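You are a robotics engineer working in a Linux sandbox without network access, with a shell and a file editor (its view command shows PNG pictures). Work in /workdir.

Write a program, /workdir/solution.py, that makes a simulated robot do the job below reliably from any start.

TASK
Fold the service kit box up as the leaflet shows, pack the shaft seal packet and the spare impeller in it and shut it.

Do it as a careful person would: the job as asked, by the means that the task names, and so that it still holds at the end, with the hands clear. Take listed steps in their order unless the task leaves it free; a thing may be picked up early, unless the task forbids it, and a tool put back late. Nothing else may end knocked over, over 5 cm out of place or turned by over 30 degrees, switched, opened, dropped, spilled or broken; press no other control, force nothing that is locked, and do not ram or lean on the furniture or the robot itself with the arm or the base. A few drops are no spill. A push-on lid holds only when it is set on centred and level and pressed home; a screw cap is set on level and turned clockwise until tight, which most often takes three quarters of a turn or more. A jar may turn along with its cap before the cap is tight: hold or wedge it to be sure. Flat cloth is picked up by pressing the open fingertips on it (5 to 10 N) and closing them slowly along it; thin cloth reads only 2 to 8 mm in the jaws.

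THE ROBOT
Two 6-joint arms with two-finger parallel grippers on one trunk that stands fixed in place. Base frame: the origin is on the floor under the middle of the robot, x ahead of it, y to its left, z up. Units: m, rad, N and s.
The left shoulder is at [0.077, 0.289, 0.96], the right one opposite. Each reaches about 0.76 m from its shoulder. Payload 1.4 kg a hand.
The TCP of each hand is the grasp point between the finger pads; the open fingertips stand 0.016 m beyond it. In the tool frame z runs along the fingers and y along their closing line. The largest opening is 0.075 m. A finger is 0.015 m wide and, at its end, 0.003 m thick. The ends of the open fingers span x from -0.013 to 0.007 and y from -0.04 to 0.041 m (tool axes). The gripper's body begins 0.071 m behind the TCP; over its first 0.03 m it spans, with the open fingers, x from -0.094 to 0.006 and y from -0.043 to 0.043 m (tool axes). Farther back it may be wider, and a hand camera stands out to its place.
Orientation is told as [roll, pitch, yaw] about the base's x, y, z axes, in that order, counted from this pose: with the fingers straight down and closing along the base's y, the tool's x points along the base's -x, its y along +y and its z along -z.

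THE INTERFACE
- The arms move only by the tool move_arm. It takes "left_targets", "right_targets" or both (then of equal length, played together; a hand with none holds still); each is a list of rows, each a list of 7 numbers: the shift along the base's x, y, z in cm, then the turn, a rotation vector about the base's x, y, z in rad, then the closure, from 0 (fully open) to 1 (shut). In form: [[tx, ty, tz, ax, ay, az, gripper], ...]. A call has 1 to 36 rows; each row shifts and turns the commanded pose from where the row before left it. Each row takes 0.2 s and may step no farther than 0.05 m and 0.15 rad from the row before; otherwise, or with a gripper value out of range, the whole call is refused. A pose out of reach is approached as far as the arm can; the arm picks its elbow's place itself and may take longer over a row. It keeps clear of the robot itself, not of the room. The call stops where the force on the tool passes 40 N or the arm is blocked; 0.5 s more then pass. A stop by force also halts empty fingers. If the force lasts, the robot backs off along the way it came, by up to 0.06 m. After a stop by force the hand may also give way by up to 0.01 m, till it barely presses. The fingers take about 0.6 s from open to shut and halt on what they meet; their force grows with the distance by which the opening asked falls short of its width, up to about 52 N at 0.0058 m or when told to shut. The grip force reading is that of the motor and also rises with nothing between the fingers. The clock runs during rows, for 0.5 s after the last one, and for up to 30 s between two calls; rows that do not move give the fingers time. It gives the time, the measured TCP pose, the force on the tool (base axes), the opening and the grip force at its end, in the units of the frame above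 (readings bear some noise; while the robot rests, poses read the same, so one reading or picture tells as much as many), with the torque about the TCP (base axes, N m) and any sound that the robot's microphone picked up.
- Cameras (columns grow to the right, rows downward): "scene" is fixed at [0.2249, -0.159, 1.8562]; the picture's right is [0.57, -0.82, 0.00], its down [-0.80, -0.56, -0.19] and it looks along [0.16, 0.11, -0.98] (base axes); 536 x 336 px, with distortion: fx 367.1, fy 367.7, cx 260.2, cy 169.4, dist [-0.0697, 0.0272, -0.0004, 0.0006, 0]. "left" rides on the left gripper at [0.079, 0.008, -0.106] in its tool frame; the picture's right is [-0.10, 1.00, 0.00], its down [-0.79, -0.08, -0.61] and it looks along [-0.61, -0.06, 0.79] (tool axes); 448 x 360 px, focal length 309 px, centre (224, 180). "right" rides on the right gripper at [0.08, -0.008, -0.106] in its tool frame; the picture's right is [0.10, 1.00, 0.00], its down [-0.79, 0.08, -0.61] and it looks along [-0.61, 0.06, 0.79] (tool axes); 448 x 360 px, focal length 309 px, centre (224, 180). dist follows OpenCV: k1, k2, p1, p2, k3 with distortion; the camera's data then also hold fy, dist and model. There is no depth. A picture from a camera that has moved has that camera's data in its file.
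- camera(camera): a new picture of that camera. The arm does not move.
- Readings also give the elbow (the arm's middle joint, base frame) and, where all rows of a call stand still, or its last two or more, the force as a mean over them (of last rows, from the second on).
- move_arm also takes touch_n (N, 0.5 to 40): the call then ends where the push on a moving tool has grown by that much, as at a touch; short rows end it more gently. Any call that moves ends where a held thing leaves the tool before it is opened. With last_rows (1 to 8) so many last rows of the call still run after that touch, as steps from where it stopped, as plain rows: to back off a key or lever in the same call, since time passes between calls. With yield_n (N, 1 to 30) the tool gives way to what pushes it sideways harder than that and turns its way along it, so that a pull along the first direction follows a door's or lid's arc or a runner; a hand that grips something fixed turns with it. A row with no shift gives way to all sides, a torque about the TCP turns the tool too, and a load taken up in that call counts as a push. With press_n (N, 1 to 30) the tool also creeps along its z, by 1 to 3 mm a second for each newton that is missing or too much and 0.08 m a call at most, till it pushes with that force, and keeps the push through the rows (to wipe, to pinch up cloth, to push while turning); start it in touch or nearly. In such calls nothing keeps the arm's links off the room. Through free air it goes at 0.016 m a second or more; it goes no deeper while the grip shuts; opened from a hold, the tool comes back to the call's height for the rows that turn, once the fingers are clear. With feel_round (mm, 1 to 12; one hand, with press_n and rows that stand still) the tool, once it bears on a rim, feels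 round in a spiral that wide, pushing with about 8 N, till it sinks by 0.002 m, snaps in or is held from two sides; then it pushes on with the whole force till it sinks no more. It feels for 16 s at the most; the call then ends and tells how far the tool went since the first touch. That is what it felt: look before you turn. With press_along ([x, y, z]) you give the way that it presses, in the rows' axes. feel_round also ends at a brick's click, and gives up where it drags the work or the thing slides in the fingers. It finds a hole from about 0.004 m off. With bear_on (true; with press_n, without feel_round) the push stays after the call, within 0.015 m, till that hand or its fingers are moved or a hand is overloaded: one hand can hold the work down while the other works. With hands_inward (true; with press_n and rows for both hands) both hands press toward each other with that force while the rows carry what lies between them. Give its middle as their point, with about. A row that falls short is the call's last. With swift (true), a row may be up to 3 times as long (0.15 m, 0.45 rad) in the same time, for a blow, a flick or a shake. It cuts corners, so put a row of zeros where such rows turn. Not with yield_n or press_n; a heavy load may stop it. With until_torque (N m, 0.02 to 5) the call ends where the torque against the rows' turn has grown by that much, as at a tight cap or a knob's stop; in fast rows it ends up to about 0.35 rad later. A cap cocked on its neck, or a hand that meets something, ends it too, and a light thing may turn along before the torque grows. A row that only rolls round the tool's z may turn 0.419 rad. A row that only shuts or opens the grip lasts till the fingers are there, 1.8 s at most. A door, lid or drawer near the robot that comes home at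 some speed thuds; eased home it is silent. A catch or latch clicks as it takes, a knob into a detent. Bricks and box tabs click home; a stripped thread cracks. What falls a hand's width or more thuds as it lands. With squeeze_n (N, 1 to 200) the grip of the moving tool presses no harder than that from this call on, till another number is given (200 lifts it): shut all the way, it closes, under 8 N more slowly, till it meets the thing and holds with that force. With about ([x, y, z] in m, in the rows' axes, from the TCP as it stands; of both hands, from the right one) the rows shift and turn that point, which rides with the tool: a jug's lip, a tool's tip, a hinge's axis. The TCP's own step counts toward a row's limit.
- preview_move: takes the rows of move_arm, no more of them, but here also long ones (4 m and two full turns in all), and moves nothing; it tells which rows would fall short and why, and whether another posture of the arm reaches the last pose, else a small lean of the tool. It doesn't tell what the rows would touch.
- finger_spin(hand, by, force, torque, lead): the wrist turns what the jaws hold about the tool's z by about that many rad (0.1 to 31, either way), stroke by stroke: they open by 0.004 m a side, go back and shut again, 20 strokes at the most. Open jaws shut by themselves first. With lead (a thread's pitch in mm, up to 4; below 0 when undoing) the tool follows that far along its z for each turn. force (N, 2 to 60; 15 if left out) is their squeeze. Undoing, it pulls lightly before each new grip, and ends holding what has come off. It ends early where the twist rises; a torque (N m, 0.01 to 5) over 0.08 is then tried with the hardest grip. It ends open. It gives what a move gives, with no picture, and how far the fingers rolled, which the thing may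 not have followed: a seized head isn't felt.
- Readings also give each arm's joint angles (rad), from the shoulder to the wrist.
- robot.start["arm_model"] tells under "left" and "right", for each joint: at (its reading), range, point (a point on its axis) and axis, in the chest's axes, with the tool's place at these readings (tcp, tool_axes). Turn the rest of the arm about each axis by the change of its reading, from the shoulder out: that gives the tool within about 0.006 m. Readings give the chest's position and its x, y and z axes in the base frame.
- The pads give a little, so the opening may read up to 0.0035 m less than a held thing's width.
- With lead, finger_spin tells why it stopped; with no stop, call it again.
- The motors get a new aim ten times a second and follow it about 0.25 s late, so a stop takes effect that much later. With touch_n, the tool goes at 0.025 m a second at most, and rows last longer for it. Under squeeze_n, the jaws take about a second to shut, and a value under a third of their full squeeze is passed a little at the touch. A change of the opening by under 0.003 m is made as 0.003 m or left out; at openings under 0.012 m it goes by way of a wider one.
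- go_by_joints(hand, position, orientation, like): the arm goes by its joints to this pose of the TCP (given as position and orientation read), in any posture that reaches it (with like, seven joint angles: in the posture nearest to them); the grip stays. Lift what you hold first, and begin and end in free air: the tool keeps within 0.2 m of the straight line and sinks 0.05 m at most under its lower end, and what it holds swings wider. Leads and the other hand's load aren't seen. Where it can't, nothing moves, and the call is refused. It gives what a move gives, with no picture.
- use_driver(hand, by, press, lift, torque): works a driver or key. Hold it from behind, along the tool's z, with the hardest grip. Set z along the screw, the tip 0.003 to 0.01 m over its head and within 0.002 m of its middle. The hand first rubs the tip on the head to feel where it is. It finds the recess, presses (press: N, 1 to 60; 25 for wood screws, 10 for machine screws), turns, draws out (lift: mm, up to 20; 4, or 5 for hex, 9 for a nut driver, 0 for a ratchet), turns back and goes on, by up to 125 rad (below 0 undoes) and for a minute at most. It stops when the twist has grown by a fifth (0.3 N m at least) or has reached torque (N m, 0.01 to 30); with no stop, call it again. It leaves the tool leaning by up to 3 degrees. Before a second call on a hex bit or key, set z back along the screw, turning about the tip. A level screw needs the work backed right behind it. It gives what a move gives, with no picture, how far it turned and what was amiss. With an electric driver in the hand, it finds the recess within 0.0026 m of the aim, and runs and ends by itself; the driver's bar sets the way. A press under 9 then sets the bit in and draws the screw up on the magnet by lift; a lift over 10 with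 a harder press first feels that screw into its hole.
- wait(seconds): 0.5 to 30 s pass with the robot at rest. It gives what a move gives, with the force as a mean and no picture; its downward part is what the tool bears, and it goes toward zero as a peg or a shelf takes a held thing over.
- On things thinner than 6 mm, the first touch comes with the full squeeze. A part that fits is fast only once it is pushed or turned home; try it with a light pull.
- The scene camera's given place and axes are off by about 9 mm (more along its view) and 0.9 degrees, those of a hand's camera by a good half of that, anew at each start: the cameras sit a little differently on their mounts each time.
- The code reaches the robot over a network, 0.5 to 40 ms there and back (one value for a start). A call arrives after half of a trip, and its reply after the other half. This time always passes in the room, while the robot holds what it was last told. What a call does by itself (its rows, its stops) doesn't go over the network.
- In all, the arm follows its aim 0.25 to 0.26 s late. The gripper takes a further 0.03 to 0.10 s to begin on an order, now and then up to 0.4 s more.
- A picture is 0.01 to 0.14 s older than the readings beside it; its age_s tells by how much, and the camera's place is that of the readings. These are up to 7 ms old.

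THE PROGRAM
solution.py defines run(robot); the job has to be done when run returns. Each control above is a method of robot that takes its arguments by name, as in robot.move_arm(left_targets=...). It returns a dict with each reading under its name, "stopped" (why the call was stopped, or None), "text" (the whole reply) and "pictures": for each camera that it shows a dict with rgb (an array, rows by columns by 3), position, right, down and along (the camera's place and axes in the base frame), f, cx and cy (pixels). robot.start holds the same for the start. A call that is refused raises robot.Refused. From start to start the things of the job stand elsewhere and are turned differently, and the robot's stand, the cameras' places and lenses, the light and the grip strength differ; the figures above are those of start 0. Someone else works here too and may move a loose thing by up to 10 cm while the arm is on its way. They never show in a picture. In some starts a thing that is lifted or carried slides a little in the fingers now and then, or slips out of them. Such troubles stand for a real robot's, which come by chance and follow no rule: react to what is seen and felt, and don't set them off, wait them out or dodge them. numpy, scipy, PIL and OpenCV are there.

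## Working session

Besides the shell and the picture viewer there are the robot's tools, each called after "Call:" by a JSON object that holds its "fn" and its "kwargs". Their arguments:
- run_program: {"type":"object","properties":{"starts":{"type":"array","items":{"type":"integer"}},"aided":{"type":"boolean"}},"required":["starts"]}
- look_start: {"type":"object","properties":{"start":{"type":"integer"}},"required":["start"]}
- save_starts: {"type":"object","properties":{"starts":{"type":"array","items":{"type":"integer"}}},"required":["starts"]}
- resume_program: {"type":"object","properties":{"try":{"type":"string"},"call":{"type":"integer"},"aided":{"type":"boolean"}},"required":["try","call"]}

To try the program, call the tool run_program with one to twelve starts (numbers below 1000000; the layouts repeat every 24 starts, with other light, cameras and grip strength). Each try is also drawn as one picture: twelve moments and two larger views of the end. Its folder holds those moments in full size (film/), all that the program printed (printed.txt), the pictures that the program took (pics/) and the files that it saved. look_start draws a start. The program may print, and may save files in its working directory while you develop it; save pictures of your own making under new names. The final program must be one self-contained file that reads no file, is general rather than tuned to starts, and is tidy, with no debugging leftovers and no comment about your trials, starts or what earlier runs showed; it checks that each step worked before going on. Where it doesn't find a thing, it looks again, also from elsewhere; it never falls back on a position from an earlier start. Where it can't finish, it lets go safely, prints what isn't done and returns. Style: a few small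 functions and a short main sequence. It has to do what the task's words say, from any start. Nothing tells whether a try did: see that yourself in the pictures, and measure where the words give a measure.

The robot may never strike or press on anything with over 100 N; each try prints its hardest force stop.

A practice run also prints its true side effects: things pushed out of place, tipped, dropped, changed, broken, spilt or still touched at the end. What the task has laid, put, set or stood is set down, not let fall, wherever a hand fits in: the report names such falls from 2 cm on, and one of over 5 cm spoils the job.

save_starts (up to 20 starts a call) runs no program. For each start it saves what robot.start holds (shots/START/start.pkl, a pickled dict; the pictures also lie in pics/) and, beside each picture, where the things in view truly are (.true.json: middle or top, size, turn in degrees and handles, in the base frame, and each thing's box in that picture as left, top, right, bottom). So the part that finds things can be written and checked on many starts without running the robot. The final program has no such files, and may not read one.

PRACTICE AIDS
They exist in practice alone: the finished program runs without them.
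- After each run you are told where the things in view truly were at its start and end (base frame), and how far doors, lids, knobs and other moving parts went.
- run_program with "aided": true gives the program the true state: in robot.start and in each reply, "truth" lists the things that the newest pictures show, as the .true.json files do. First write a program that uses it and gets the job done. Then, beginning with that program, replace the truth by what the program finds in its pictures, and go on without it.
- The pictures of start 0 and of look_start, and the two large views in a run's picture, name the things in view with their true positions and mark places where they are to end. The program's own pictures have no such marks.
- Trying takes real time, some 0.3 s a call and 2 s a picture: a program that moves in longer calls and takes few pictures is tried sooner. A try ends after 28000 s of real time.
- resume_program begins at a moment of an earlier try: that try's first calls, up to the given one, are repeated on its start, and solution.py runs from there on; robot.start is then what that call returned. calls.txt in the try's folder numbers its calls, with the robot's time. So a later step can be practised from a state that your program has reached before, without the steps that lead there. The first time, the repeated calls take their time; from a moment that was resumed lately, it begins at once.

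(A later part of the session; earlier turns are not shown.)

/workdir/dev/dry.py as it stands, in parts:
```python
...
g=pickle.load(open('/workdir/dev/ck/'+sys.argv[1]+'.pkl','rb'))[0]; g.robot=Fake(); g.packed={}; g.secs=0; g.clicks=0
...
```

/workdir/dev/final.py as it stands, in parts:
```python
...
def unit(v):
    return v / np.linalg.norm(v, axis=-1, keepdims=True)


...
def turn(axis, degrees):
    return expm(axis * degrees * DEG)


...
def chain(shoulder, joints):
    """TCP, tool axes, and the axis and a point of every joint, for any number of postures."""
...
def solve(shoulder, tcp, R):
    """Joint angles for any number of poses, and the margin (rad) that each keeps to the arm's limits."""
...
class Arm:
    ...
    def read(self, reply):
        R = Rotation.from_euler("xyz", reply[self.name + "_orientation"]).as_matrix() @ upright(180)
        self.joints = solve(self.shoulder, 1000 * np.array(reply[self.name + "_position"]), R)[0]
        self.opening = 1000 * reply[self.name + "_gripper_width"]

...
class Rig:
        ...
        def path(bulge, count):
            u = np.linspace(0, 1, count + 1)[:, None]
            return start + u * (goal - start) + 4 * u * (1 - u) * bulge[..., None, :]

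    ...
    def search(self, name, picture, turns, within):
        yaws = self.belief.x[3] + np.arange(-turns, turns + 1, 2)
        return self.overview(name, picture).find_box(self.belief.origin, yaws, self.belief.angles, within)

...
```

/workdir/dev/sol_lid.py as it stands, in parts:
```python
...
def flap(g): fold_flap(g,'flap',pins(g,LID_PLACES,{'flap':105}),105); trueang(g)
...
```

```bash
cd /workdir/dev; diff p3_131.py p3_132.py; echo ------; diff p3_132.py p3_133.py | head -60; cat > t81.py <<'E'
import re,glob,sys,collections
S=collections.defaultdict(lambda:collections.Counter())
order='surv room sm sp em ep front roll bp bm flap wm wp back'.split()
for d in sorted(glob.glob('/workdir/runs/1[23]*_start*/log.txt')):
    run=int(d.split('/')[-2].split('_')[0])
    if run<126: continue
    t=open(d).read(); parts=re.split(r'== (\w+)',t)
    for seg,tag in zip(parts[0::2],parts[1::2]):
        if tag not in ('sm','sp','front','flap','wm','wp'): continue
        L={'sm':53.5,'sp':53.5,'front':109.2,'flap':44.7,'wm':45.5,'wp':45.5}[tag]
        for sh in seg.split('share')[1:]:
            n=0
            for at in sh.split('at edge')[1:]:
                k=re.search(r'lifted (-?\d+)',at); ok=bool(k) and int(k[1])>max(0.72*L,L-21)
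                S[tag,'old' if run<132 else 'new',n][ok]+=1; n+=1
for k in sorted(S): print(k,S[k][True],'/',S[k][True]+S[k][False])
E
python t81.py
```

```text
358,363c358,369
<     picture = rig.picture(name)
<     rig.belief.loosen(3, 1)
<     rig.belief.expect(panel, rig.overview(name, picture).find_angle(rig.belief, panel), 6)
<     print("coarse", rig.belief.angle(panel), end=" ")
<     rig.look(name, picture)
<     print("measure", panel, round(rig.belief.angle(panel)))
---
>     picture, belief = rig.picture(name), rig.belief
>     expected = belief.angle(panel)
>     belief.loosen(3, 1)
>     for _ in range(2):
>         belief.expect(panel, rig.overview(name, picture).find_angle(belief, panel), 6)
>         print("coarse", belief.angle(panel), end=" ")
>         if rig.look(name, picture) > 0.55:
>             print("measure", panel, round(belief.angle(panel)))
>             return
>         belief.expect(panel, expected, 6)
>         belief.place_box(*rig.search(name, picture, 12, 50)[:2])
>     raise Stuck(f"the {panel} is not to be seen")
489a496,499
>     if (edge - rig.at(name)[0]) @ out > 14:
>         rig.to(name, edge + 9 * out, force=0 * Z)
>         rig.play()
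>         raise Stuck("a flap's edge was not felt")
494,495c504,505
<         T = turn(np.cross(out, Z), angle)
<         rig.to(name, crease + flap.length * T @ out, force=T @ (flap.bend * min(0.08 + angle / 16.5, 1) * Z - press * out))
---
>         T, up, inward = turn(np.cross(out, Z), angle), min(0.08 + angle / 16.5, 1), min(1.18 - angle / 90, 1)
>         rig.to(name, crease + flap.length * T @ out, force=T @ (up * flap.bend * Z - inward * press * out))
501,502c511,512
<         if short > 10:
<             rig.to(name, force=rig.arms[name].force @ rig.axes + min((short - 5) / 9, 1.3) * T @ Z)
---
>         if short > 7:
>             rig.to(name, force=rig.arms[name].force @ rig.axes + min((short - 3) / 9, 1.3) * T @ Z)
------
5,7d4
< HOLD = 18
< MOST_GIVE = 118.0
< SHUT = 1.0
10a8,9
> # the force that holds the card down, how far a command may lead the hand, and the opening of shut, empty jaws
> HOLD, MOST_GIVE, SHUT = 18, 118.0, 1.0
120c119,120
<                        np.array([-holds.press * Z, 0 * Z, brace - holds.press * Z]), vec(holds.opening, OPEN, holds.opening))
---
>                        np.array([-holds.press * Z, 0 * Z, brace - holds.press * Z]),
>                        vec(holds.opening, OPEN, holds.opening))
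223,224c223,224
<     belief = rig.belief
<     place, yaw, agrees = rig.overview("scene").find_box(belief.origin, belief.x[3] + np.arange(-40, 41, 2), belief.angles, 160)
---
>     belief, turns = rig.belief, np.arange(-40, 41, 2)
>     place, yaw, agrees = rig.overview("scene").find_box(belief.origin, belief.x[3] + turns, belief.angles, 160)
294c294,295
<     gap = (np.linalg.norm(balls[0][:, None, :, :, None] - balls[1][:, :, None], axis=-1) - RADII - RADII[:, None]).min((2, 3, 4))
---
>     apart = np.linalg.norm(balls[0][:, None, :, :, None] - balls[1][:, :, None], axis=-1)
>     gap = (apart - RADII - RADII[:, None]).min((2, 3, 4))
341c342,343
<         return station._replace(place=station.place * [1, 1, 0] + max(80, station.place[2] + 40) * Z, opening=OPEN, force=0 * Z)
---
>         place = station.place * [1, 1, 0] + max(80, station.place[2] + 40) * Z
>         return station._replace(place=place, opening=OPEN, force=0 * Z)
449c451,452
< FLAPS = {"flap": Flap(FLAP * Y, Y, 44.7, 4.2, 0.62, (-35, 0, 35)), "front": Flap(-END * Y, -Y, 109.2, 2.3, 1, (-12, 0, 12))}
---
> FLAPS = {"flap": Flap(FLAP * Y, Y, 44.7, 4.2, 0.62, (-35, 0, 35)),
>          "front": Flap(-END * Y, -Y, 109.2, 2.3, 1, (-12, 0, 12))}
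474,476c477,480
<         push = bend * np.clip((angle - rest) / (0.575 * rest + 10), 0, np.interp(angle, (35, 70, 85, 108), (1, share, share, 1)))
<         stations.append(Station(crease + place, axes, opening, finger(out, axes, opening), T @ Z if angle < 50 else None,
<                                 push * T @ (Z - np.interp(angle, (35, 70), (1, 0)) * out)))
---
>         most = np.interp(angle, (35, 70, 85, 108), (1, share, share, 1))
>         push = bend * np.clip((angle - rest) / (0.575 * rest + 10), 0, most)
>         normal, force = T @ Z if angle < 50 else None, push * T @ (Z - np.interp(angle, (35, 70), (1, 0)) * out)
>         stations.append(Station(crease + place, axes, opening, finger(out, axes, opening), normal, force))
635c639
< # the angles of the front wall, its top and its inner wall; how far along that one finger pushes; how hard ahead and down
---
> # the angles of the front wall, its top and its inner wall; how far along that a finger pushes; how hard ahead and down
642,644c646,649
< ROLL_IN = [(90, 78, 9, 26, 2.5, 3, 13), (90, 80, 9, 26, 4.5, 3, 6), (90, 82, 9, 26, 5.5, 3, 0), (90, 84, 9, 26, 5.5, 3, 0),
<            (90, 88, 10, 26, 5, 4.5, 0), (90, 90, 14, 28, 4, 5.5, 0), (90, 90, 22, 30, 3, 6, 0), (90, 90, 32, 32, 2, 6, 0),
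<            (90, 90, 42, 35, 1, 5.5, 0), (90, 90, 50, 39, 0, 5, 0), (90, 90, 57, 43, 0, 4, 0), (90, 90, 62, 46, 0, 3, 0)]
---
> ROLL_IN = [(90, 78, 9, 26, 2.5, 3, 13), (90, 80, 9, 26, 4.5, 3, 6), (90, 82, 9, 26, 5.5, 3, 0),
>            (90, 84, 9, 26, 5.5, 3, 0), (90, 88, 10, 26, 5, 4.5, 0), (90, 90, 14, 28, 4, 5.5, 0),
>            (90, 90, 22, 30, 3, 6, 0), (90, 90, 32, 32, 2, 6, 0), (90, 90, 42, 35, 1, 5.5, 0),
>            (90, 90, 50, 39, 0, 5, 0), (90, 90, 57, 43, 0, 4, 0), (90, 90, 62, 46, 0, 3, 0)]
701c706,707
<     return Station(place - (back @ normal).max() * normal, axes, opening, finger(Y, axes, opening), None, vec(0, ahead, -down))
---
>     place = place - (back @ normal).max() * normal
>     return Station(place, axes, opening, finger(Y, axes, opening), None, vec(0, ahead, -down))
('flap', 'new', 0) 18 / 40
('flap', 'new', 1) 9 / 17
('flap', 'new', 2) 0 / 6
('flap', 'new', 3) 5 / 6
('flap', 'new', 4) 0 / 1
('flap', 'old', 0) 23 / 32
('flap', 'old', 1) 2 / 9
('flap', 'old', 2) 4 / 4
('front', 'new', 0) 24 / 37
('front', 'new', 1) 7 / 12
('front', 'new', 2) 2 / 5
('front', 'new', 3) 3 / 3
('front', 'old', 0) 10 / 32
('front', 'old', 1) 0 / 16
('sm', 'new', 0) 7 / 36
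('sm', 'new', 1) 24 / 29
('sm', 'new', 2) 2 / 3
('sm', 'new', 3) 0 / 1
('sm', 'new', 4) 1 / 1
('sm', 'old', 0) 28 / 34
('sm', 'old', 1) 2 / 4
('sm', 'old', 2) 0 / 2
('sm', 'old', 3) 0 / 1
('sp', 'new', 0) 19 / 46
('sp', 'new', 1) 10 / 17
('sp', 'new', 2) 3 / 7
('sp', 'new', 3) 2 / 4
('sp', 'new', 4) 2 / 2
('sp', 'old', 0) 29 / 32
('sp', 'old', 1) 2 / 3
('sp', 'old', 2) 1 / 1
('wm', 'new', 0) 12 / 50
('wm', 'new', 1) 7 / 32
('wm', 'new', 2) 8 / 17
('wm', 'new', 3) 2 / 7
('wm', 'new', 4) 0 / 3
('wm', 'old', 0) 35 / 46
('wm', 'old', 1) 1 / 2
('wm', 'old', 2) 1 / 1
('wp', 'new', 0) 7 / 35
('wp', 'new', 1) 25 / 28
('wp', 'new', 2) 1 / 3
('wp', 'new', 3) 2 / 2
('wp', 'old', 0) 30 / 32
('wp', 'old', 1) 2 / 2
```

```bash
cd /workdir; for r in 130 131; do for d in runs/${r}_*; do grep -B1 -A1 '   ! ' $d/log.txt | grep -A2 'at edge\|lifted' | grep -v '^--' | cut -c1-175 | sed "s/^/${d##*start} /; s/the commanded pose is now the measured one//; s/SETBACK a move was cut short.*); /SB/"; done; done | head -60; cat > dev/t82.py <<'E'
import re,glob,sys
for d in sorted(glob.glob('/workdir/runs/1[23]*_start*/log.txt')):
    run=int(d.split('/')[-2].split('_')[0])
    if run<129: continue
    t=open(d).read(); parts=re.split(r'== (\w+)',t)
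    for seg,tag in zip(parts[0::2],parts[1::2]):
        if tag==sys.argv[1]: print(run,' '.join(f"{a}/{b}" for a,b in re.findall(r'lifted (-?\d+) (-?\d+)',seg)),end=' | ')
print()
E
python dev/t82.py front; python dev/t82.py flap
```

```text
1218 409 lifted 42 14 r:-121,194,16 P9,-2,3 w74.9 g0 w-=15
1218    ! 410 ['stopped in row 1 (right hand): the arm was blocked (hand on something outside); ']
1218 410 SB l:81,222,5 P-0,0,-
1220 421 at edge r:-125,204,-0 P6,0,-3 w74.9 g1
1220    ! 422 ['stopped in row 21 (left hand): the arm was blocked (hand on something outside); ']
1220 422 SB l:76,228,5 P0,-0,-
1226 416 at edge r:-124,204,-1 P6,0,-3 w75.0 g0
1226    ! 417 ['stopped in row 21 (left hand): the arm was blocked (hand on something outside); ']
1226 417 SB l:80,230,7 P0,-0,-
1235 416 at edge r:-124,192,2 P6,1,-7 w75.0 g0
1235    ! 417 ['stopped in row 21 (right hand): the arm was blocked (hand on something outside); ']
1235 417 SB l:77,206,5 P-0,0,
1235 431 at edge r:-123,194,3 P6,0,-4 w75.0 g0
1235    ! 432 ['stopped in row 21 (right hand): the arm was blocked (hand on something outside); ']
1235 432 SB l:80,206,5 P-0,0,
1235 446 at edge r:-123,205,2 P6,1,-6 w75.0 g0
1235    ! 447 ['stopped in row 21 (right hand): the arm was blocked (hand on something outside); ']
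1235 447 SB l:80,219,5 P-0,0,
1306 436 lifted 33 10 r:-80,202,14 P9,-0,1 w75.1 g4 box[518   7 747] 36 t4 w-=82 w+=4
1306    ! 437 ['stopped in row 1 (right hand): the arm was blocked (hand on something outside); ']
1306 437 SB l:75,221,5 P-0,0,-
1307 401 at edge r:-123,205,3 P6,0,-4 w75.0 g1
1307    ! 402 ['stopped in row 21 (right hand): the arm was blocked (hand on something outside); ']
1307 402 SB l:79,185,3 P0,-0,
1307 416 at edge r:-123,205,3 P6,1,-5 w75.0 g0
1307    ! 417 ['stopped in row 21 (right hand): the arm was blocked (hand on something outside); ']
1307 417 SB l:78,187,3 P-0,-0
130 88/-10 | 130 77/-19 87/-9 | 130 74/-23 85/-9 | 130 70/-25 84/-16 | 130 89/-10 | 130 71/-26 86/-15 | 130 71/-23 83/-11 | 130 88/-11 | 130 99/-6 | 130 70/-23 83/-11 | 130 87/-11 | 130 95/-16 | 131 71/-26 84/-13 | 131 93/-7 | 131 70/-24 86/-15 | 131 90/-9 | 131 70/-28 87/-14 | 131 89/-11 | 131 73/-26 87/-17 | 131 72/-23 84/-9 | 131 88/-9 | 131 69/-22 83/-13 | 131 70/-26 84/-11 | 131 97/-5 | 132 106/-7 | 132 101/-4 | 132 102/-2 | 132 107/-4 | 132 105/-2 | 132 79/-20 97/-3 | 132 102/-2 | 132 80/-21 104/-3 | 132 105/-3 | 132 103/-4 | 132 104/-3 | 132 104/-2 | 135 79/-18 99/-5 | 135 105/-1 | 135 79/-24 76/-20 100/-14 | 135 105/-7 | 135 105/-4 | 135 101/-1 | 135 104/-7 | 135 78/-15 73/-14 77/-20 101/0 | 135 104/-3 | 135 80/-20 76/-18 102/-14 | 135 106/-1 | 135 76/-17 102/-1 | 137 81/-22 100/-5 | 137 100/-2 | 137 76/-17 97/-4 | 137 104/-2 | 137 79/-19 98/-6 | 137 105/-0 | 137 75/-14 75/-18 76/-20 105/-2 | 137 103/-3 | 137 77/-17 74/-15 78/-24 105/-3 | 137 103/0 | 137 104/-1 | 137 83/-18 104/-2 | 
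130 44/-4 | 130 43/-2 | 130 43/-3 | 130 13/-29 37/-5 | 130 13/-30 10/-30 41/-5 | 130 43/2 | 130 44/-2 | 130 41/1 | 130 43/-2 | 130 8/-33 5/-33 41/-3 | 130 44/2 | 130 15/-26 11/-27 34/-8 | 131 43/-2 | 131 43/-1 | 131 14/-27 26/-17 | 131 10/-31 41/-3 | 131 43/-1 | 131 43/-4 | 131 15/-27 23/-18 | 131 45/-0 | 131 44/-2 | 131 43/-2 | 131 43/-2 | 131 43/-1 | 132 19/-22 40/-3 | 132 44/-1 | 132 21/-24 39/-7 | 132 45/-3 | 132 15/-32 28/-20 | 132 20/-24 | 132 16/-25 43/-2 | 132 18/-27 41/-5 | 132 43/-1 | 132 44/-2 | 132 44/-3 | 132 18/-23 39/-3 | 135 44/-4 | 135 46/-1 | 135 20/-23 | 135 16/-27 40/-5 | 135 19/-23 42/-4 | 135 16/-28 28/-18 | 135 43/-3 | 135 44/3 | 135 41/-3 | 135 17/-25 14/-24 18/-25 38/-5 | 135 15/-28 12/-28 16/-30 41/-2 | 135 19/-23 42/-2 | 137 43/-2 | 137 46/1 | 137 18/-24 41/-4 | 137 19/-23 40/-6 | 137 43/-1 | 137 20/-23 40/-7 | 137 12/-29 10/-29 14/-31 41/-6 | 137 17/-25 15/-25 19/-25 39/-6 | 137 17/-25 16/-26 18/-28 15/-28 17/-29 18/-26 16/-25 20/-28 41/-5 | 137 44/-1 | 137 43/-3 | 137 18/-23 37/-5 | 
```

```bash
cd /workdir; grep -n "def give" -B3 -A12 dev/p1.py dev/p2.py; grep -n "def reach" -A34 dev/p1.py dev/p2.py; grep -n "    def to(" -A22 dev/p2.py; ls dev/ck | grep -E "137_start2042|130_start122[06]"
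```

```text
dev/p1.py-311-        """The balls that cover the arm, as it stands and as it is commanded."""
dev/p1.py-312-        return balls_of(self.shoulder, np.array([self.joints, self.sent]), self.opening)
dev/p1.py-313-
dev/p1.py:314:    def give(self, direction):
dev/p1.py-315-        """How far the hand is held back for each newton that it exerts in a direction."""
dev/p1.py-316-        tcp, R, axes, points = chain(self.shoulder, self.aim)
dev/p1.py-317-        lever = np.cross(axes, tcp + R @ self.point - points)
dev/p1.py-318-        return np.linalg.norm(lever.T @ (lever @ direction / STIFFNESS))
dev/p1.py-319-
dev/p1.py-320-    def reach(self, p, R, force, width):
dev/p1.py-321-        """Queue rows toward a true pose, led by what friction and the wanted force will hold the joints back."""
dev/p1.py-322-        joints, margin = solve(self.shoulder, p - R @ self.point, R)
dev/p1.py-323-        if margin < -0.25:
dev/p1.py-324-            raise Stuck(f"a pose is out of the {self.name} arm's reach")
dev/p1.py-325-        _, _, axes, points = chain(self.shoulder, joints)
dev/p1.py-326-        aim = joints - self.slack(joints)
dev/p1.py:320:    def reach(self, p, R, force, width):
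dev/p1.py-321-        """Queue rows toward a true pose, led by what friction and the wanted force will hold the joints back."""
dev/p1.py-322-        joints, margin = solve(self.shoulder, p - R @ self.point, R)
dev/p1.py-323-        if margin < -0.25:
dev/p1.py-324-            raise Stuck(f"a pose is out of the {self.name} arm's reach")
dev/p1.py-325-        _, _, axes, points = chain(self.shoulder, joints)
dev/p1.py-326-        aim = joints - self.slack(joints)
dev/p1.py-327-        self.sliding = np.clip(self.sliding + (aim - self.aim) / 0.004, -1, 1)
dev/p1.py-328-        lead = np.cross(axes, p - points) @ force / STIFFNESS + FRICTION * self.sliding + DROOP
dev/p1.py-329-        sent = np.clip(aim + lead, JOINT_LOW + 0.01, JOINT_HIGH - 0.01)
dev/p1.py-330-        (p0, R0), (p1, R1) = chain(self.shoulder, self.sent)[:2], chain(self.shoulder, sent)[:2]
dev/p1.py-331-        self.aim, self.sent, self.force, self.width = aim, sent, force, width
dev/p1.py-332-        step = np.r_[(p1 - p0) / 10, logm(R1 @ R0.T)]
dev/p1.py-333-        self.queue(step, int(max(np.linalg.norm(step[:3]) / 4.9, np.linalg.norm(step[3:]) / 0.148)) + 1)
dev/p1.py-334-
dev/p1.py-335-
dev/p1.py-336-def finger_hull(side, opening):
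dev/p1.py-337-    """Corners of one finger in the tool frame."""
dev/p1.py-338-    corners = [(6, 0, 16), (-6, 0, 16), (6, 3, 16), (-6, 3, 16), (7, 0, -65), (7, 32, -42), (7, 32, -65),
dev/p1.py-339-               (-70, 0, -42), (-70, 32, -42)]
dev/p1.py-340-    return np.array(corners, float) * [1, side, 1] + side * opening / 2 * Y
dev/p1.py-341-
dev/p1.py-342-
dev/p1.py-343-def hand_hulls(arm):
dev/p1.py-344-    """Convex pieces that cover the hand and the forearm, in the base frame."""
dev/p1.py-345-    tcp, R, _, points = chain(arm.shoulder, arm.joints + arm.slack(arm.joints))
dev/p1.py-346-    cube = np.array([[x, y, z] for x in (-1, 1) for y in (-1, 1) for z in (-1, 1)], float)
dev/p1.py-347-    hulls = [tcp + finger_hull(side, arm.opening) @ R.T for side in (1, -1)]
dev/p1.py-348-    hulls.append(tcp + (vec(-44, 0, -115) + cube * [52, 58, 55]) @ R.T)
dev/p1.py-349-    hulls.append(tcp + (vec(50, 0, -125) + cube * [60, 25, 25]) @ R.T)
dev/p1.py-350-    return hulls + [np.r_[a + 40 * cube, b + 40 * cube] for a, b in zip(points[1:4], points[2:5])]
dev/p1.py-351-
dev/p1.py-352-
dev/p1.py-353-def covered(view, hulls, margin):
dev/p1.py-354-    """The pixels that convex pieces hide, widened by a margin."""
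40:    def to(self, name, p=None, R=None, force=None, width=None, speed=60, spin=30):
41-        """Queue a straight move of the working point; what is left out stays as it is."""
42-        arm = self.arms[name]
43-        p0, R0 = self.at(name, commanded=True)
44-        force0, width0 = arm.force @ self.axes, arm.width
45-        shift = np.zeros(3) if p is None else p - p0
46-        rotation = np.zeros(3) if R is None else logm(R @ R0.T)
47-        more = np.zeros(3) if force is None else force - force0
48-        seconds = np.linalg.norm([shift / speed, rotation / (spin * DEG), more / 15], axis=1).max()
49-        count = max(1, int(np.ceil(seconds / 0.2)))
50-        for u in np.arange(1, count + 1) / count:
51-            arm.reach(self.origin + self.axes @ (p0 + u * shift), self.axes @ expm(u * rotation) @ R0,
52-                      self.axes @ (force0 + u * more), width0 if width is None else width0 + u * (width - width0))
53-
54-    def stay(self, name, count=1):
55-        self.arms[name].queue(np.zeros(6), count)
56-
57-    def jaws(self, name, width):
58-        """Queue a row that only works the jaws, which lasts till they are there."""
59-        self.stay(name)
60-        self.arms[name].width = width
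61-        self.stay(name, 2)
62-
130_start1220_back.key
130_start1220_back.pkl
130_start1220_bm.key
130_start1220_bm.pkl
130_start1220_bp.key
130_start1220_bp.pkl
130_start1220_em.key
130_start1220_em.pkl
130_start1220_ep.key
130_start1220_ep.pkl
130_start1220_flap.key
130_start1220_flap.pkl
130_start1220_front.key
130_start1220_front.pkl
130_start1220_pi.key
130_start1220_pi.pkl
130_start1220_pk.key
130_start1220_pk.pkl
130_start1220_roll.key
130_start1220_roll.pkl
130_start1220_room.key
130_start1220_room.pkl
130_start1220_shut.key
130_start1220_shut.pkl
130_start1220_sm.key
130_start1220_sm.pkl
130_start1220_sp.key
130_start1220_sp.pkl
130_start1220_surv.key
130_start1220_surv.pkl
130_start1220_wm.key
130_start1220_wm.pkl
130_start1220_wp.key
130_start1220_wp.pkl
130_start1226_back.key
130_start1226_back.pkl
130_start1226_bm.key
130_start1226_bm.pkl
130_start1226_bp.key
130_start1226_bp.pkl
130_start1226_em.key
130_start1226_em.pkl
130_start1226_ep.key
130_start1226_ep.pkl
130_start1226_flap.key
130_start1226_flap.pkl
130_start1226_front.key
130_start1226_front.pkl
130_start1226_pi.key
130_start1226_pi.pkl
130_start1226_pk.key
130_start1226_pk.pkl
130_start1226_roll.key
130_start1226_roll.pkl
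130_start1226_room.key
130_start1226_room.pkl
130_start1226_shut.key
130_start1226_shut.pkl
130_start1226_sm.key
130_start1226_sm.pkl
130_start1226_sp.key
130_start1226_sp.pkl
130_start1226_surv.key
130_start1226_surv.pkl
130_start1226_wm.key
130_start1226_wm.pkl
130_start1226_wp.key
130_start1226_wp.pkl
137_start2042_bm.key
137_start2042_bm.pkl
137_start2042_bp.key
137_start2042_bp.pkl
137_start2042_em.key
137_start2042_em.pkl
137_start2042_ep.key
137_start2042_ep.pkl
137_start2042_flap.key
137_start2042_flap.pkl
137_start2042_front.key
137_start2042_front.pkl
137_start2042_roll.key
137_start2042_roll.pkl
137_start2042_room.key
137_start2042_room.pkl
137_start2042_sm.key
137_start2042_sm.pkl
137_start2042_sp.key
137_start2042_sp.pkl
137_start2042_surv.key
137_start2042_surv.pkl
```

```bash
cd /workdir; cat dev/t77.py | head -20; cat > dev/t83.py <<'E'
import sys,re,glob; sys.path.insert(0,'/workdir/dev')
from p6 import *
sh=vec(77,289,960)
def lead(box,tip,z,x,brace):
    A=turn(Z,box[2]); o=vec(box[0],box[1],742); z=unit(z); x=unit(x-x@z*z); R=A@np.stack([x,np.cross(z,x),z],1); p=o+A@tip
    j,m=solve(sh,p-R@TIP,R); _,_,axes,pts=chain(sh,j); L=np.cross(axes,p-pts)
    C=L.T@(L/STIFFNESS[:,None]); g=np.linalg.norm(C@Z); f=min(18,118/g)
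    out=[]
    for b in (0,brace):
        F=-f*Z-b*A@X; d=L@F/STIFFNESS; t0=chain(sh,j)[0]; t1=chain(sh,j+d+FRICTION*np.sign(d))[0]
        out.append((round(np.linalg.norm(C@F)),round(np.linalg.norm(t1-t0)),round(np.abs(d+FRICTION*np.sign(d)).max(),3)))
    return round(f,1),out
for d in sorted(glob.glob('/workdir/runs/13*_start*/log.txt')):
    t=open(d).read(); m=re.search(r'== flap(.*?)(== wm[^\n]*|$)',t,re.S)
    if not m: continue
    box=None
    segs=m.group(1).split('share')
    b=re.findall(r'box\[\s*(-?\d+)\s+(-?\d+)\s+\d+\] (-?\d+)',m.group(1).split('at edge')[0])
    if not b: continue
    s=segs[1]; k=re.search(r'hold \[(.*?)\] \[(.*?)\] \[(.*?)\]',s)
    v=[np.array(g.split(),float) for g in k.groups()]; box=np.array(b[-1],float)
    first=s.split('at edge')[1] if 'at edge' in s else ''
    if box[0]>515 or box[1]<-40 or '130' in d: print(d.split('/')[-2],box,v[0],lead(box,*v,4.13),'LEFT!' if '(left hand): the arm was blocked' in first else '')
E
python dev/t83.py
```

```text
import sys,runpy
sys.argv=['dry',sys.argv[1]]
d=runpy.run_path('/workdir/dev/dry.py'); g=d['g']; import p5,p6,copy,pickle
p6.bring_box(g,'back')
s=pickle.dumps(g.belief.x)
for b,l in ((15,40),(8,57),(0,30)):
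    g.belief.x[:]=pickle.loads(s); g.belief.expect('back',b,2); g.belief.expect('lid',l,2); p5.push_bent_lid(g); print()
g.belief.expect('back',0,2); g.belief.expect('lid',0,2); d['provoke_'](g)
130_start1218 [485. -11.  37.] [ 80.  220.    4.2] (18, [(47, 50, np.float64(0.182)), (44, 51, np.float64(0.116))]) 
130_start1219 [539. -26.  30.] [ 80. 205.   3.] (18, [(54, 62, np.float64(0.107)), (70, 77, np.float64(0.116))]) 
130_start1220 [553. -55.  28.] [ 80.  235.    6.5] (18, [(111, 115, np.float64(0.169)), (143, 142, np.float64(0.25))]) LEFT!
130_start1221 [482.   6.  39.] [ 80.  220.    4.2] (18, [(46, 48, np.float64(0.182)), (42, 48, np.float64(0.116))]) 
130_start1222 [474.  -6.  34.] [ 80.  220.    4.2] (18, [(47, 50, np.float64(0.182)), (45, 51, np.float64(0.112))]) 
130_start1223 [557. -50.  30.] [ 80. 220.   3.] (18, [(57, 65, np.float64(0.11)), (72, 79, np.float64(0.118))]) 
130_start1224 [490. -11.  38.] [ 80. 205.   3.] (18, [(38, 45, np.float64(0.09)), (53, 58, np.float64(0.097))]) 
130_start1226 [559. -60.  28.] [ 80.  235.    6.5] (18, [(113, 116, np.float64(0.171)), (145, 143, np.float64(0.251))]) LEFT!
130_start1228 [492.  -2.  37.] [ 80.  220.    4.2] (18, [(48, 51, np.float64(0.182)), (45, 52, np.float64(0.114))]) 
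130_start1231 [550.  -9.  33.] [ 80. 205.   3.] (18, [(53, 61, np.float64(0.107)), (69, 76, np.float64(0.115))]) 
130_start1235 [469. -65.  39.] [ 80.  205.    4.2] (18, [(48, 51, np.float64(0.176)), (44, 50, np.float64(0.126))]) 
130_start1240 [491.  10.  42.] [ 80.  220.    4.2] (18, [(45, 47, np.float64(0.181)), (41, 47, np.float64(0.119))]) 
131_start1300 [494.   6.  38.] [ 80.  220.    4.2] (18, [(47, 50, np.float64(0.173)), (42, 49, np.float64(0.102))]) 
131_start1301 [489.  -7.  39.] [ 80.  220.    4.2] (18, [(47, 49, np.float64(0.181)), (43, 50, np.float64(0.118))]) 
131_start1302 [501.   6.  37.] [ 80.  220.    4.2] (18, [(48, 52, np.float64(0.174)), (45, 52, np.float64(0.102))]) 
131_start1303 [556.  -7.  35.] [ 80. 205.   3.] (18, [(53, 61, np.float64(0.106)), (68, 74, np.float64(0.114))]) 
131_start1304 [518.  14.  36.] [ 80.  220.    4.2] (18, [(51, 56, np.float64(0.176)), (49, 56, np.float64(0.102))]) 
131_start1305 [483. -10.  38.] [ 80.  220.    4.2] (18, [(46, 49, np.float64(0.181)), (43, 49, np.float64(0.117))]) 
131_start1306 [517.   7.  35.] [ 80.  220.    4.2] (18, [(53, 57, np.float64(0.182)), (52, 59, np.float64(0.11))]) 
131_start1307 [480. -71.  38.] [ 80. 185.   3.] (18, [(43, 51, np.float64(0.096)), (54, 61, np.float64(0.101))]) 
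131_start1308 [506.   2.  37.] [ 80.  220.    4.2] (18, [(49, 53, np.float64(0.174)), (46, 53, np.float64(0.102))]) 
131_start1309 [483.   2.  40.] [ 80.  220.    4.2] (18, [(45, 48, np.float64(0.181)), (41, 47, np.float64(0.118))]) 
131_start1311 [547. -51.  31.] [ 80. 220.   3.] (18, [(54, 62, np.float64(0.107)), (69, 75, np.float64(0.115))]) 
132_start1315 [546. -58.  29.] [ 80. 220.   3.] (18, [(56, 64, np.float64(0.109)), (71, 78, np.float64(0.117))]) 
132_start1316 [557. -55.  29.] [ 80.  220.    6.5] (18, [(115, 118, np.float64(0.176)), (146, 145, np.float64(0.253))]) LEFT!
132_start1319 [546. -60.  31.] [ 80. 205.   3.] (18, [(56, 65, np.float64(0.11)), (71, 77, np.float64(0.118))]) 
132_start1322 [557. -62.  28.] [ 80.  220.    6.5] (18, [(116, 119, np.float64(0.175)), (147, 146, np.float64(0.253))]) LEFT!
135_start1403 [506. -83.  33.] [ 80. 185.   3.] (18, [(52, 60, np.float64(0.106)), (65, 71, np.float64(0.112))]) 
135_start1407 [552. -46.  30.] [ 80.  235.    6.5] (18, [(110, 113, np.float64(0.172)), (142, 140, np.float64(0.252))]) 
135_start1412 [556. -54.  29.] [ 80.  220.    6.5] (18, [(115, 118, np.float64(0.176)), (146, 144, np.float64(0.253))]) LEFT!
135_start1415 [555. -51.  30.] [ 80. 220.   3.] (18, [(56, 65, np.float64(0.11)), (71, 79, np.float64(0.118))]) 
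135_start1418 [558. -61.  28.] [ 80.  220.    6.5] (18, [(116, 119, np.float64(0.175)), (147, 146, np.float64(0.253))]) LEFT!
135_start2023 [560.  -2.  36.] [ 80. 205.   3.] (18, [(52, 60, np.float64(0.106)), (68, 74, np.float64(0.114))]) 
137_start1403 [504. -77.  35.] [ 80. 185.   3.] (18, [(50, 58, np.float64(0.103)), (62, 69, np.float64(0.109))]) 
137_start2042 [562. -63.  28.] [ 80.  235.    6.5] (18, [(114, 117, np.float64(0.172)), (146, 144, np.float64(0.251))]) LEFT!
137_start2047 [560. -12.  34.] [ 80. 205.   3.] (18, [(54, 63, np.float64(0.108)), (70, 76, np.float64(0.116))]) 
```

```bash
cd /workdir; grep -n "^FRICTION\|^DROOP\|^STIFFNESS" dev/p1.py; cat > dev/t84.py <<'E'
import re,glob,sys
tag,key=sys.argv[1:3]; rows=[]
for d in sorted(glob.glob('/workdir/runs/13*_start*/log.txt')):
    t=open(d).read(); parts=re.split(r'== (\w+)',t)
    for i,(seg,tg) in enumerate(zip(parts[0::2],parts[1::2])):
        if tg!=tag: continue
        for sh in seg.split('share')[1:]:
            h=re.findall(r'\n(\d+) held \w:(-?\d+),(-?\d+),(-?\d+)[^\n]*',sh); w=re.findall(re.escape(key)+r'=(\d+)',sh.split('coarse')[0]); m=re.findall(r'measure wing. (\d+)',sh)
            if len(h)==2 and w: rows.append((int(w[-1]),h[0][3],h[1][1],h[1][3],int(h[1][0])-int(h[0][0]),m[0] if m else '-', re.findall(re.escape(key)+r'=(\d+)',parts[2*i+2].split('|')[0])))
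print(' | '.join(f"{r[0]} z{r[1]}>{r[3]} n{r[4]} m{r[5]} t{r[6][0] if r[6] else ''}" for r in sorted(rows)))
E
python dev/t84.py wm w-; echo; python dev/t84.py wp w+
```

```text
184:STIFFNESS = 1000 * vec(80, 80, 80, 10, 10, 10)
185:FRICTION = vec(0.003, 0.013, 0.009, 0.007, 0.0085, 0.007)
186:DROOP = vec(0, 0.003, -0.007, 0.003, 0, 0)
0 z22>-0 n27 m7 t91 | 0 z24>2 n27 m1 t98 | 8 z21>0 n27 m19 t93 | 13 z20>1 n27 m25 t98 | 13 z24>1 n27 m18 t93 | 14 z21>1 n27 m28 t98 | 14 z24>-1 n27 m20 t93 | 48 z22>-1 n27 m47 t93 | 49 z21>-1 n27 m49 t90 | 59 z1>-1 n27 m43 t92 | 60 z1>-3 n27 m43 t94 | 60 z2>-1 n27 m43 t95 | 60 z2>-1 n27 m46 t95 | 60 z2>-2 n27 m47 t89 | 60 z3>0 n27 m47 t94 | 60 z3>1 n27 m50 t94 | 60 z3>-0 n27 m48 t95 | 61 z1>-3 n27 m52 t99 | 146 z20>14 n3 m90 t84 | 150 z20>14 n3 m90 t88 | 150 z26>16 n3 m90 t87 | 151 z25>16 n3 m90 t87 | 153 z24>15 n3 m90 t88 | 154 z20>14 n3 m90 t89 | 155 z22>17 n3 m90 t90 | 155 z23>16 n3 m111 t90 | 155 z24>15 n3 m90 t90 | 155 z24>14 n3 m90 t90 | 156 z22>14 n3 m90 t91 | 156 z22>14 n3 m90 t90 | 156 z24>14 n3 m100 t90 | 156 z24>14 n3 m89 t90 | 156 z26>15 n3 m90 t90 | 156 z26>14 n3 m90 t90 | 157 z22>14 n3 m90 t91 | 157 z23>13 n3 m90 t91 | 157 z24>13 n3 m90 t91 | 157 z24>13 n3 m82 t91 | 157 z25>14 n3 m95 t91 | 157 z25>14 n3 m90 t91 | 158 z20>11 n3 m90 t91 | 158 z23>12 n3 m90 t91 | 158 z24>16 n3 m90 t92 | 158 z24>14 n3 m90 t91 | 158 z24>14 n3 m90 t91 | 158 z25>17 n3 m90 t91 | 158 z25>14 n3 m95 t92 | 158 z26>14 n3 m90 t91 | 159 z25>11 n3 m90 t92 | 159 z25>13 n3 m89 t92 | 160 z22>13 n3 m93 t92 | 160 z23>13 n3 m90 t92 | 160 z25>12 n3 m90 t92 | 160 z25>13 n3 m90 t93 | 161 z21>12 n3 m95 t93 | 161 z23>13 n3 m90 t93 | 161 z24>14 n3 m90 t94 | 161 z24>13 n3 m90 t93 | 161 z26>13 n3 m90 t93 | 162 z22>11 n3 m90 t94 | 162 z24>14 n3 m90 t94 | 162 z25>12 n3 m90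 t93 | 162 z26>13 n3 m90 t93 | 163 z21>12 n3 m86 t94 | 164 z21>9 n3 m89 t94 | 164 z24>11 n3 m89 t94 | 164 z24>11 n3 m90 t94 | 165 z22>11 n3 m85 t95 | 165 z24>10 n3 m87 t95 | 165 z26>11 n3 m90 t95 | 166 z24>11 n3 m95 t95 | 167 z25>10 n3 m88 t96 | 170 z23>9 n3 m97 t98 | 170 z24>9 n3 m87 t98 | 172 z24>8 n3 m89 t99 | 172 z26>8 n3 m91 t99

151 z26>20 n3 m90 t88 | 156 z26>17 n3 m89 t90 | 157 z25>17 n3 m90 t91 | 157 z26>16 n3 m90 t91 | 157 z26>17 n3 m90 t91 | 158 z24>17 n3 m90 t92 | 158 z28>18 n3 m95 t91 | 159 z25>15 n3 m90 t92 | 159 z25>15 n3 m90 t93 | 160 z26>16 n3 m90 t93 | 161 z23>15 n3 m89 t94 | 162 z26>16 n3 m90 t94 | 164 z24>14 n3 m85 t95 | 164 z25>14 n3 m89 t95 | 164 z26>14 n3 m90 t94 | 165 z25>12 n3 m89 t95 | 165 z26>12 n3 m90 t95 | 167 z24>12 n3 m85 t96 | 167 z27>11 n3 m89 t96 | 168 z24>10 n3 m110 t97 | 168 z24>10 n3 m89 t97 | 168 z24>12 n3 m90 t97 | 168 z25>11 n3 m90 t97 | 169 z25>10 n3 m90 t97 | 169 z25>9 n3 m90 t98 | 169 z25>10 n3 m83 t98 | 169 z25>11 n3 m90 t97 | 169 z26>11 n3 m90 t97 | 169 z26>13 n3 m90 t97 | 170 z25>8 n3 m90 t98 | 170 z25>10 n3 m90 t98 | 170 z26>10 n3 m90 t98 | 171 z24>10 n3 m90 t98 | 171 z24>8 n3 m89 t98 | 171 z25>10 n3 m90 t99 | 171 z25>9 n3 m90 t98 | 171 z25>9 n3 m95 t99 | 172 z21>7 n3 m89 t100 | 172 z22>7 n3 m90 t100 | 172 z23>8 n3 m89 t99 | 172 z23>9 n3 m86 t99 | 172 z23>9 n3 m90 t99 | 172 z23>10 n3 m110 t100 | 172 z23>8 n3 m89 t100 | 172 z23>7 n3 m90 t99 | 172 z23>9 n3 m90 t99 | 172 z24>10 n3 m84 t99 | 172 z24>9 n3 m90 t100 | 172 z24>9 n3 m90 t99 | 172 z24>10 n3 m87 t99 | 172 z25>9 n3 m90 t100 | 172 z25>10 n3 m90 t99 | 172 z25>9 n3 m88 t99 | 172 z25>9 n3 m89 t99 | 172 z25>8 n3 m90 t99 | 172 z25>8 n3 m90 t99 | 172 z26>9 n3 m95 t99 | 172 z26>9 n3 m90 t99 | 172 z26>8 n3 m90 t99
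```

```bash
cd /workdir; awk '/^581 swept/{f=1} f' runs/137_start2041/log.txt | grep -v "swept .* r:" | sed 's/swept \[[^]]*\] \[[^]]*\]//' | cut -c1-190 | head -64; sed -n '/    def look(/,/^def /p' dev/p2.py
```

```text
581  l:0,75,43 P-0,-1,1 w0.0 g0 box[424  18 742] 5 t0 fl=80
582  l:1,72,44 P-0,-2,0 w0.0 g0 box[424  15 741] 5 t0 ld=22
583  l:1,72,44 P-0,-2,0 w0.0 g0
584  l:2,72,44 P-0,-1,0 w0.0 g0
585  l:2,72,44 P-0,-0,0 w0.0 g0
586  l:3,73,43 P-0,-0,-0 w0.0 g0
587  l:3,74,43 P-1,0,-1 w0.0 g0
588  l:3,76,43 P-0,0,-0 w0.0 g0
588 held r:-1,-64,55 P0,0,-1 w39.8 g0
588 tucked r:-1,-64,55 P0,0,-1 w39.8 g0
589 shifted r:-1,-35,58 P-0,0,2 w56.4 g0 bk=63
591 pressed r:-2,-43,24 P-0,-1,-2 w56.4 g0 box[426   8 741] 3 t0 bk=60
inside packet [ 31.6 -34.7  -1.8] 0.69 -9
594 SETBACK the lid has sprung open l:-115,401,187 P-0,-0,0 w74.9 g0 box[428   5 741] 2 t0 bk=45 ld=20
again [420.1  73.  740. ] 2.7977843313634914 0.85
bring lid [420.1  73.    2.8] [414.2  30.8  11.4]
slide right 1.51 [-86.5 -48.   26.5] [ -8.  -41.8   0. ] 9
look right 0.48 [-0.5  4.9 -0.5]
search 0.5 0.64 2.9
look right 0.5 [ 0.2 -0.4  0.1]
peer right 0.85 [210  12]
search 0.0 0.0 3.0
look right 0.0 [0. 0. 0.]
601 SETBACK the box's outline is not to be seen l:-160,352,186 P-0,-0,1 w74.9 g0
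again [419.2  90.7 740. ] 2.3804046279629385 0.87
bring lid [419.8  77.5   2.4] [414.2  30.8  11.4]
slide right 1.36 [-86.5 -28.8  26.5] [ -7.5 -46.4   0. ] 9
look right 0.59 [-0.5 -0.8 -0.2]
607 nipped r:-87,-28,24 P-0,-0,0 w2.3 g33
608 hold r:-87,-28,24 P-0,-0,0 w2.3 g32
609 slid r:-87,-87,25 P-0,-1,2 w2.3 g32 box[430 -37 742] 11 t0
look right 0.6 [-1.5 -3.7  0.9]
left 0.94 (0, 180, 0)
right 0.97 (0, 0, 0)
search 0.49 0.87 4.5
look right 0.87 [ 13.7 -61.9   1.1]
615 SETBACK the box is not where it was l:-74,487,186 P-0,-1,1 w74.9 g0
again [407.4  57.3 740. ] 11.199685440045927 0.84
peer left 0.95 [165.   0.]
coarse 110.0 35.0 look left 0.0 [0. 0. 0.]
coarse 80.0 50.0 look left 0.76 [  1.1 -21.7   6.5]
measure back lid 80 50
left 0.93 (0, 180, 0)
right 0.98 (0, 0, 0)
search 0.0 0.78 1.4
look right 0.78 [ -1.3 -19.2   0.4]
search 0.58 0.0 6.8
look left 0.58 [-0.4  2.3  0. ]
626  l:2,118,61 P0,-5,-9 w0.0 g0 box[435 -56 741] 11 t0 bk=-0 ld=80 fl=86
627  l:2,110,59 P0,-3,-3 w0.0 g0 bk=9 ld=78 fl=80
628  l:1,103,54 P-0,-3,-2 w0.0 g0 bk=28 ld=66
629  l:-1,92,58 P-0,-3,-2 w0.0 g0 box[434 -52 741] 12 t0 bk=44 ld=64
630  l:-3,79,55 P0,-1,0 w0.0 g0 box[435 -74 741] 11 t0 bk=40 ld=48
631  l:1,73,56 P-0,-2,-1 w0.0 g0 box[437 -81 741] 9 t0
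632  l:1,70,56 P-0,-2,-2 w0.0 g0 box[437 -84 741] 9 t0
633  l:1,58,64 P-0,-1,0 w0.0 g0 box[439 -97 741] 8 t0 ld=46
634  l:1,52,71 P-1,-2,-1 w0.0 g0 bk=43
635  l:-1,50,72 P-1,-1,-1 w0.0 g0 box[ 440 -101  741] 8 t0
636  l:-1,44,75 P-0,-1,-0 w0.0 g0 box[ 441 -108  741] 8 t0
637  l:1,42,76 P-0,-2,-0 w0.0 g0 box[ 442 -111  741] 8 t0
638  l:2,40,76 P-0,-1,-0 w0.0 g0
639  l:2,40,76 P-1,-1,-0 w0.0 g0
639 held r:-0,-80,41 P0,0,0 w0.0 g3
641  l:1,46,69 P-0,-1,-1 w0.0 g0 bk=39 ld=48
    def look(self, name, picture=None):
        """Refresh the belief from this hand's camera. If the box is not as expected, search for it round about."""
        picture, belief = picture or self.picture(name), self.belief
        share = belief.see_box(name, picture)
        if share < 0.68:
            place, yaw, agrees = self.search(name, picture, 30, 130)
            if agrees > 0.7:
                kept = belief.x.copy(), belief.cov.copy(), share
                belief.place_box(place, yaw)
                share = belief.see_box(name, picture)
                jump = np.linalg.norm((belief.pose - kept[0][[0, 1, 3]]) / POSE_SCALE)
                print("search", round(kept[2], 2), round(share, 2), round(jump, 1))
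                if share < max(kept[2], 0.55) + np.interp(jump, (1.5, 3), (0, 0.14)):
                    belief.x[:], belief.cov, share = kept
        self.use_box_frame()
        return share

    def joints_for(self, name, p, R):
        """Joint angles and reach margin for poses of the fingertips in the box frame."""
        return solve(self.arms[name].shoulder, self.origin + (p - R @ TIP) @ self.axes.T, self.axes @ R)


def leaning(toward, degrees):
```

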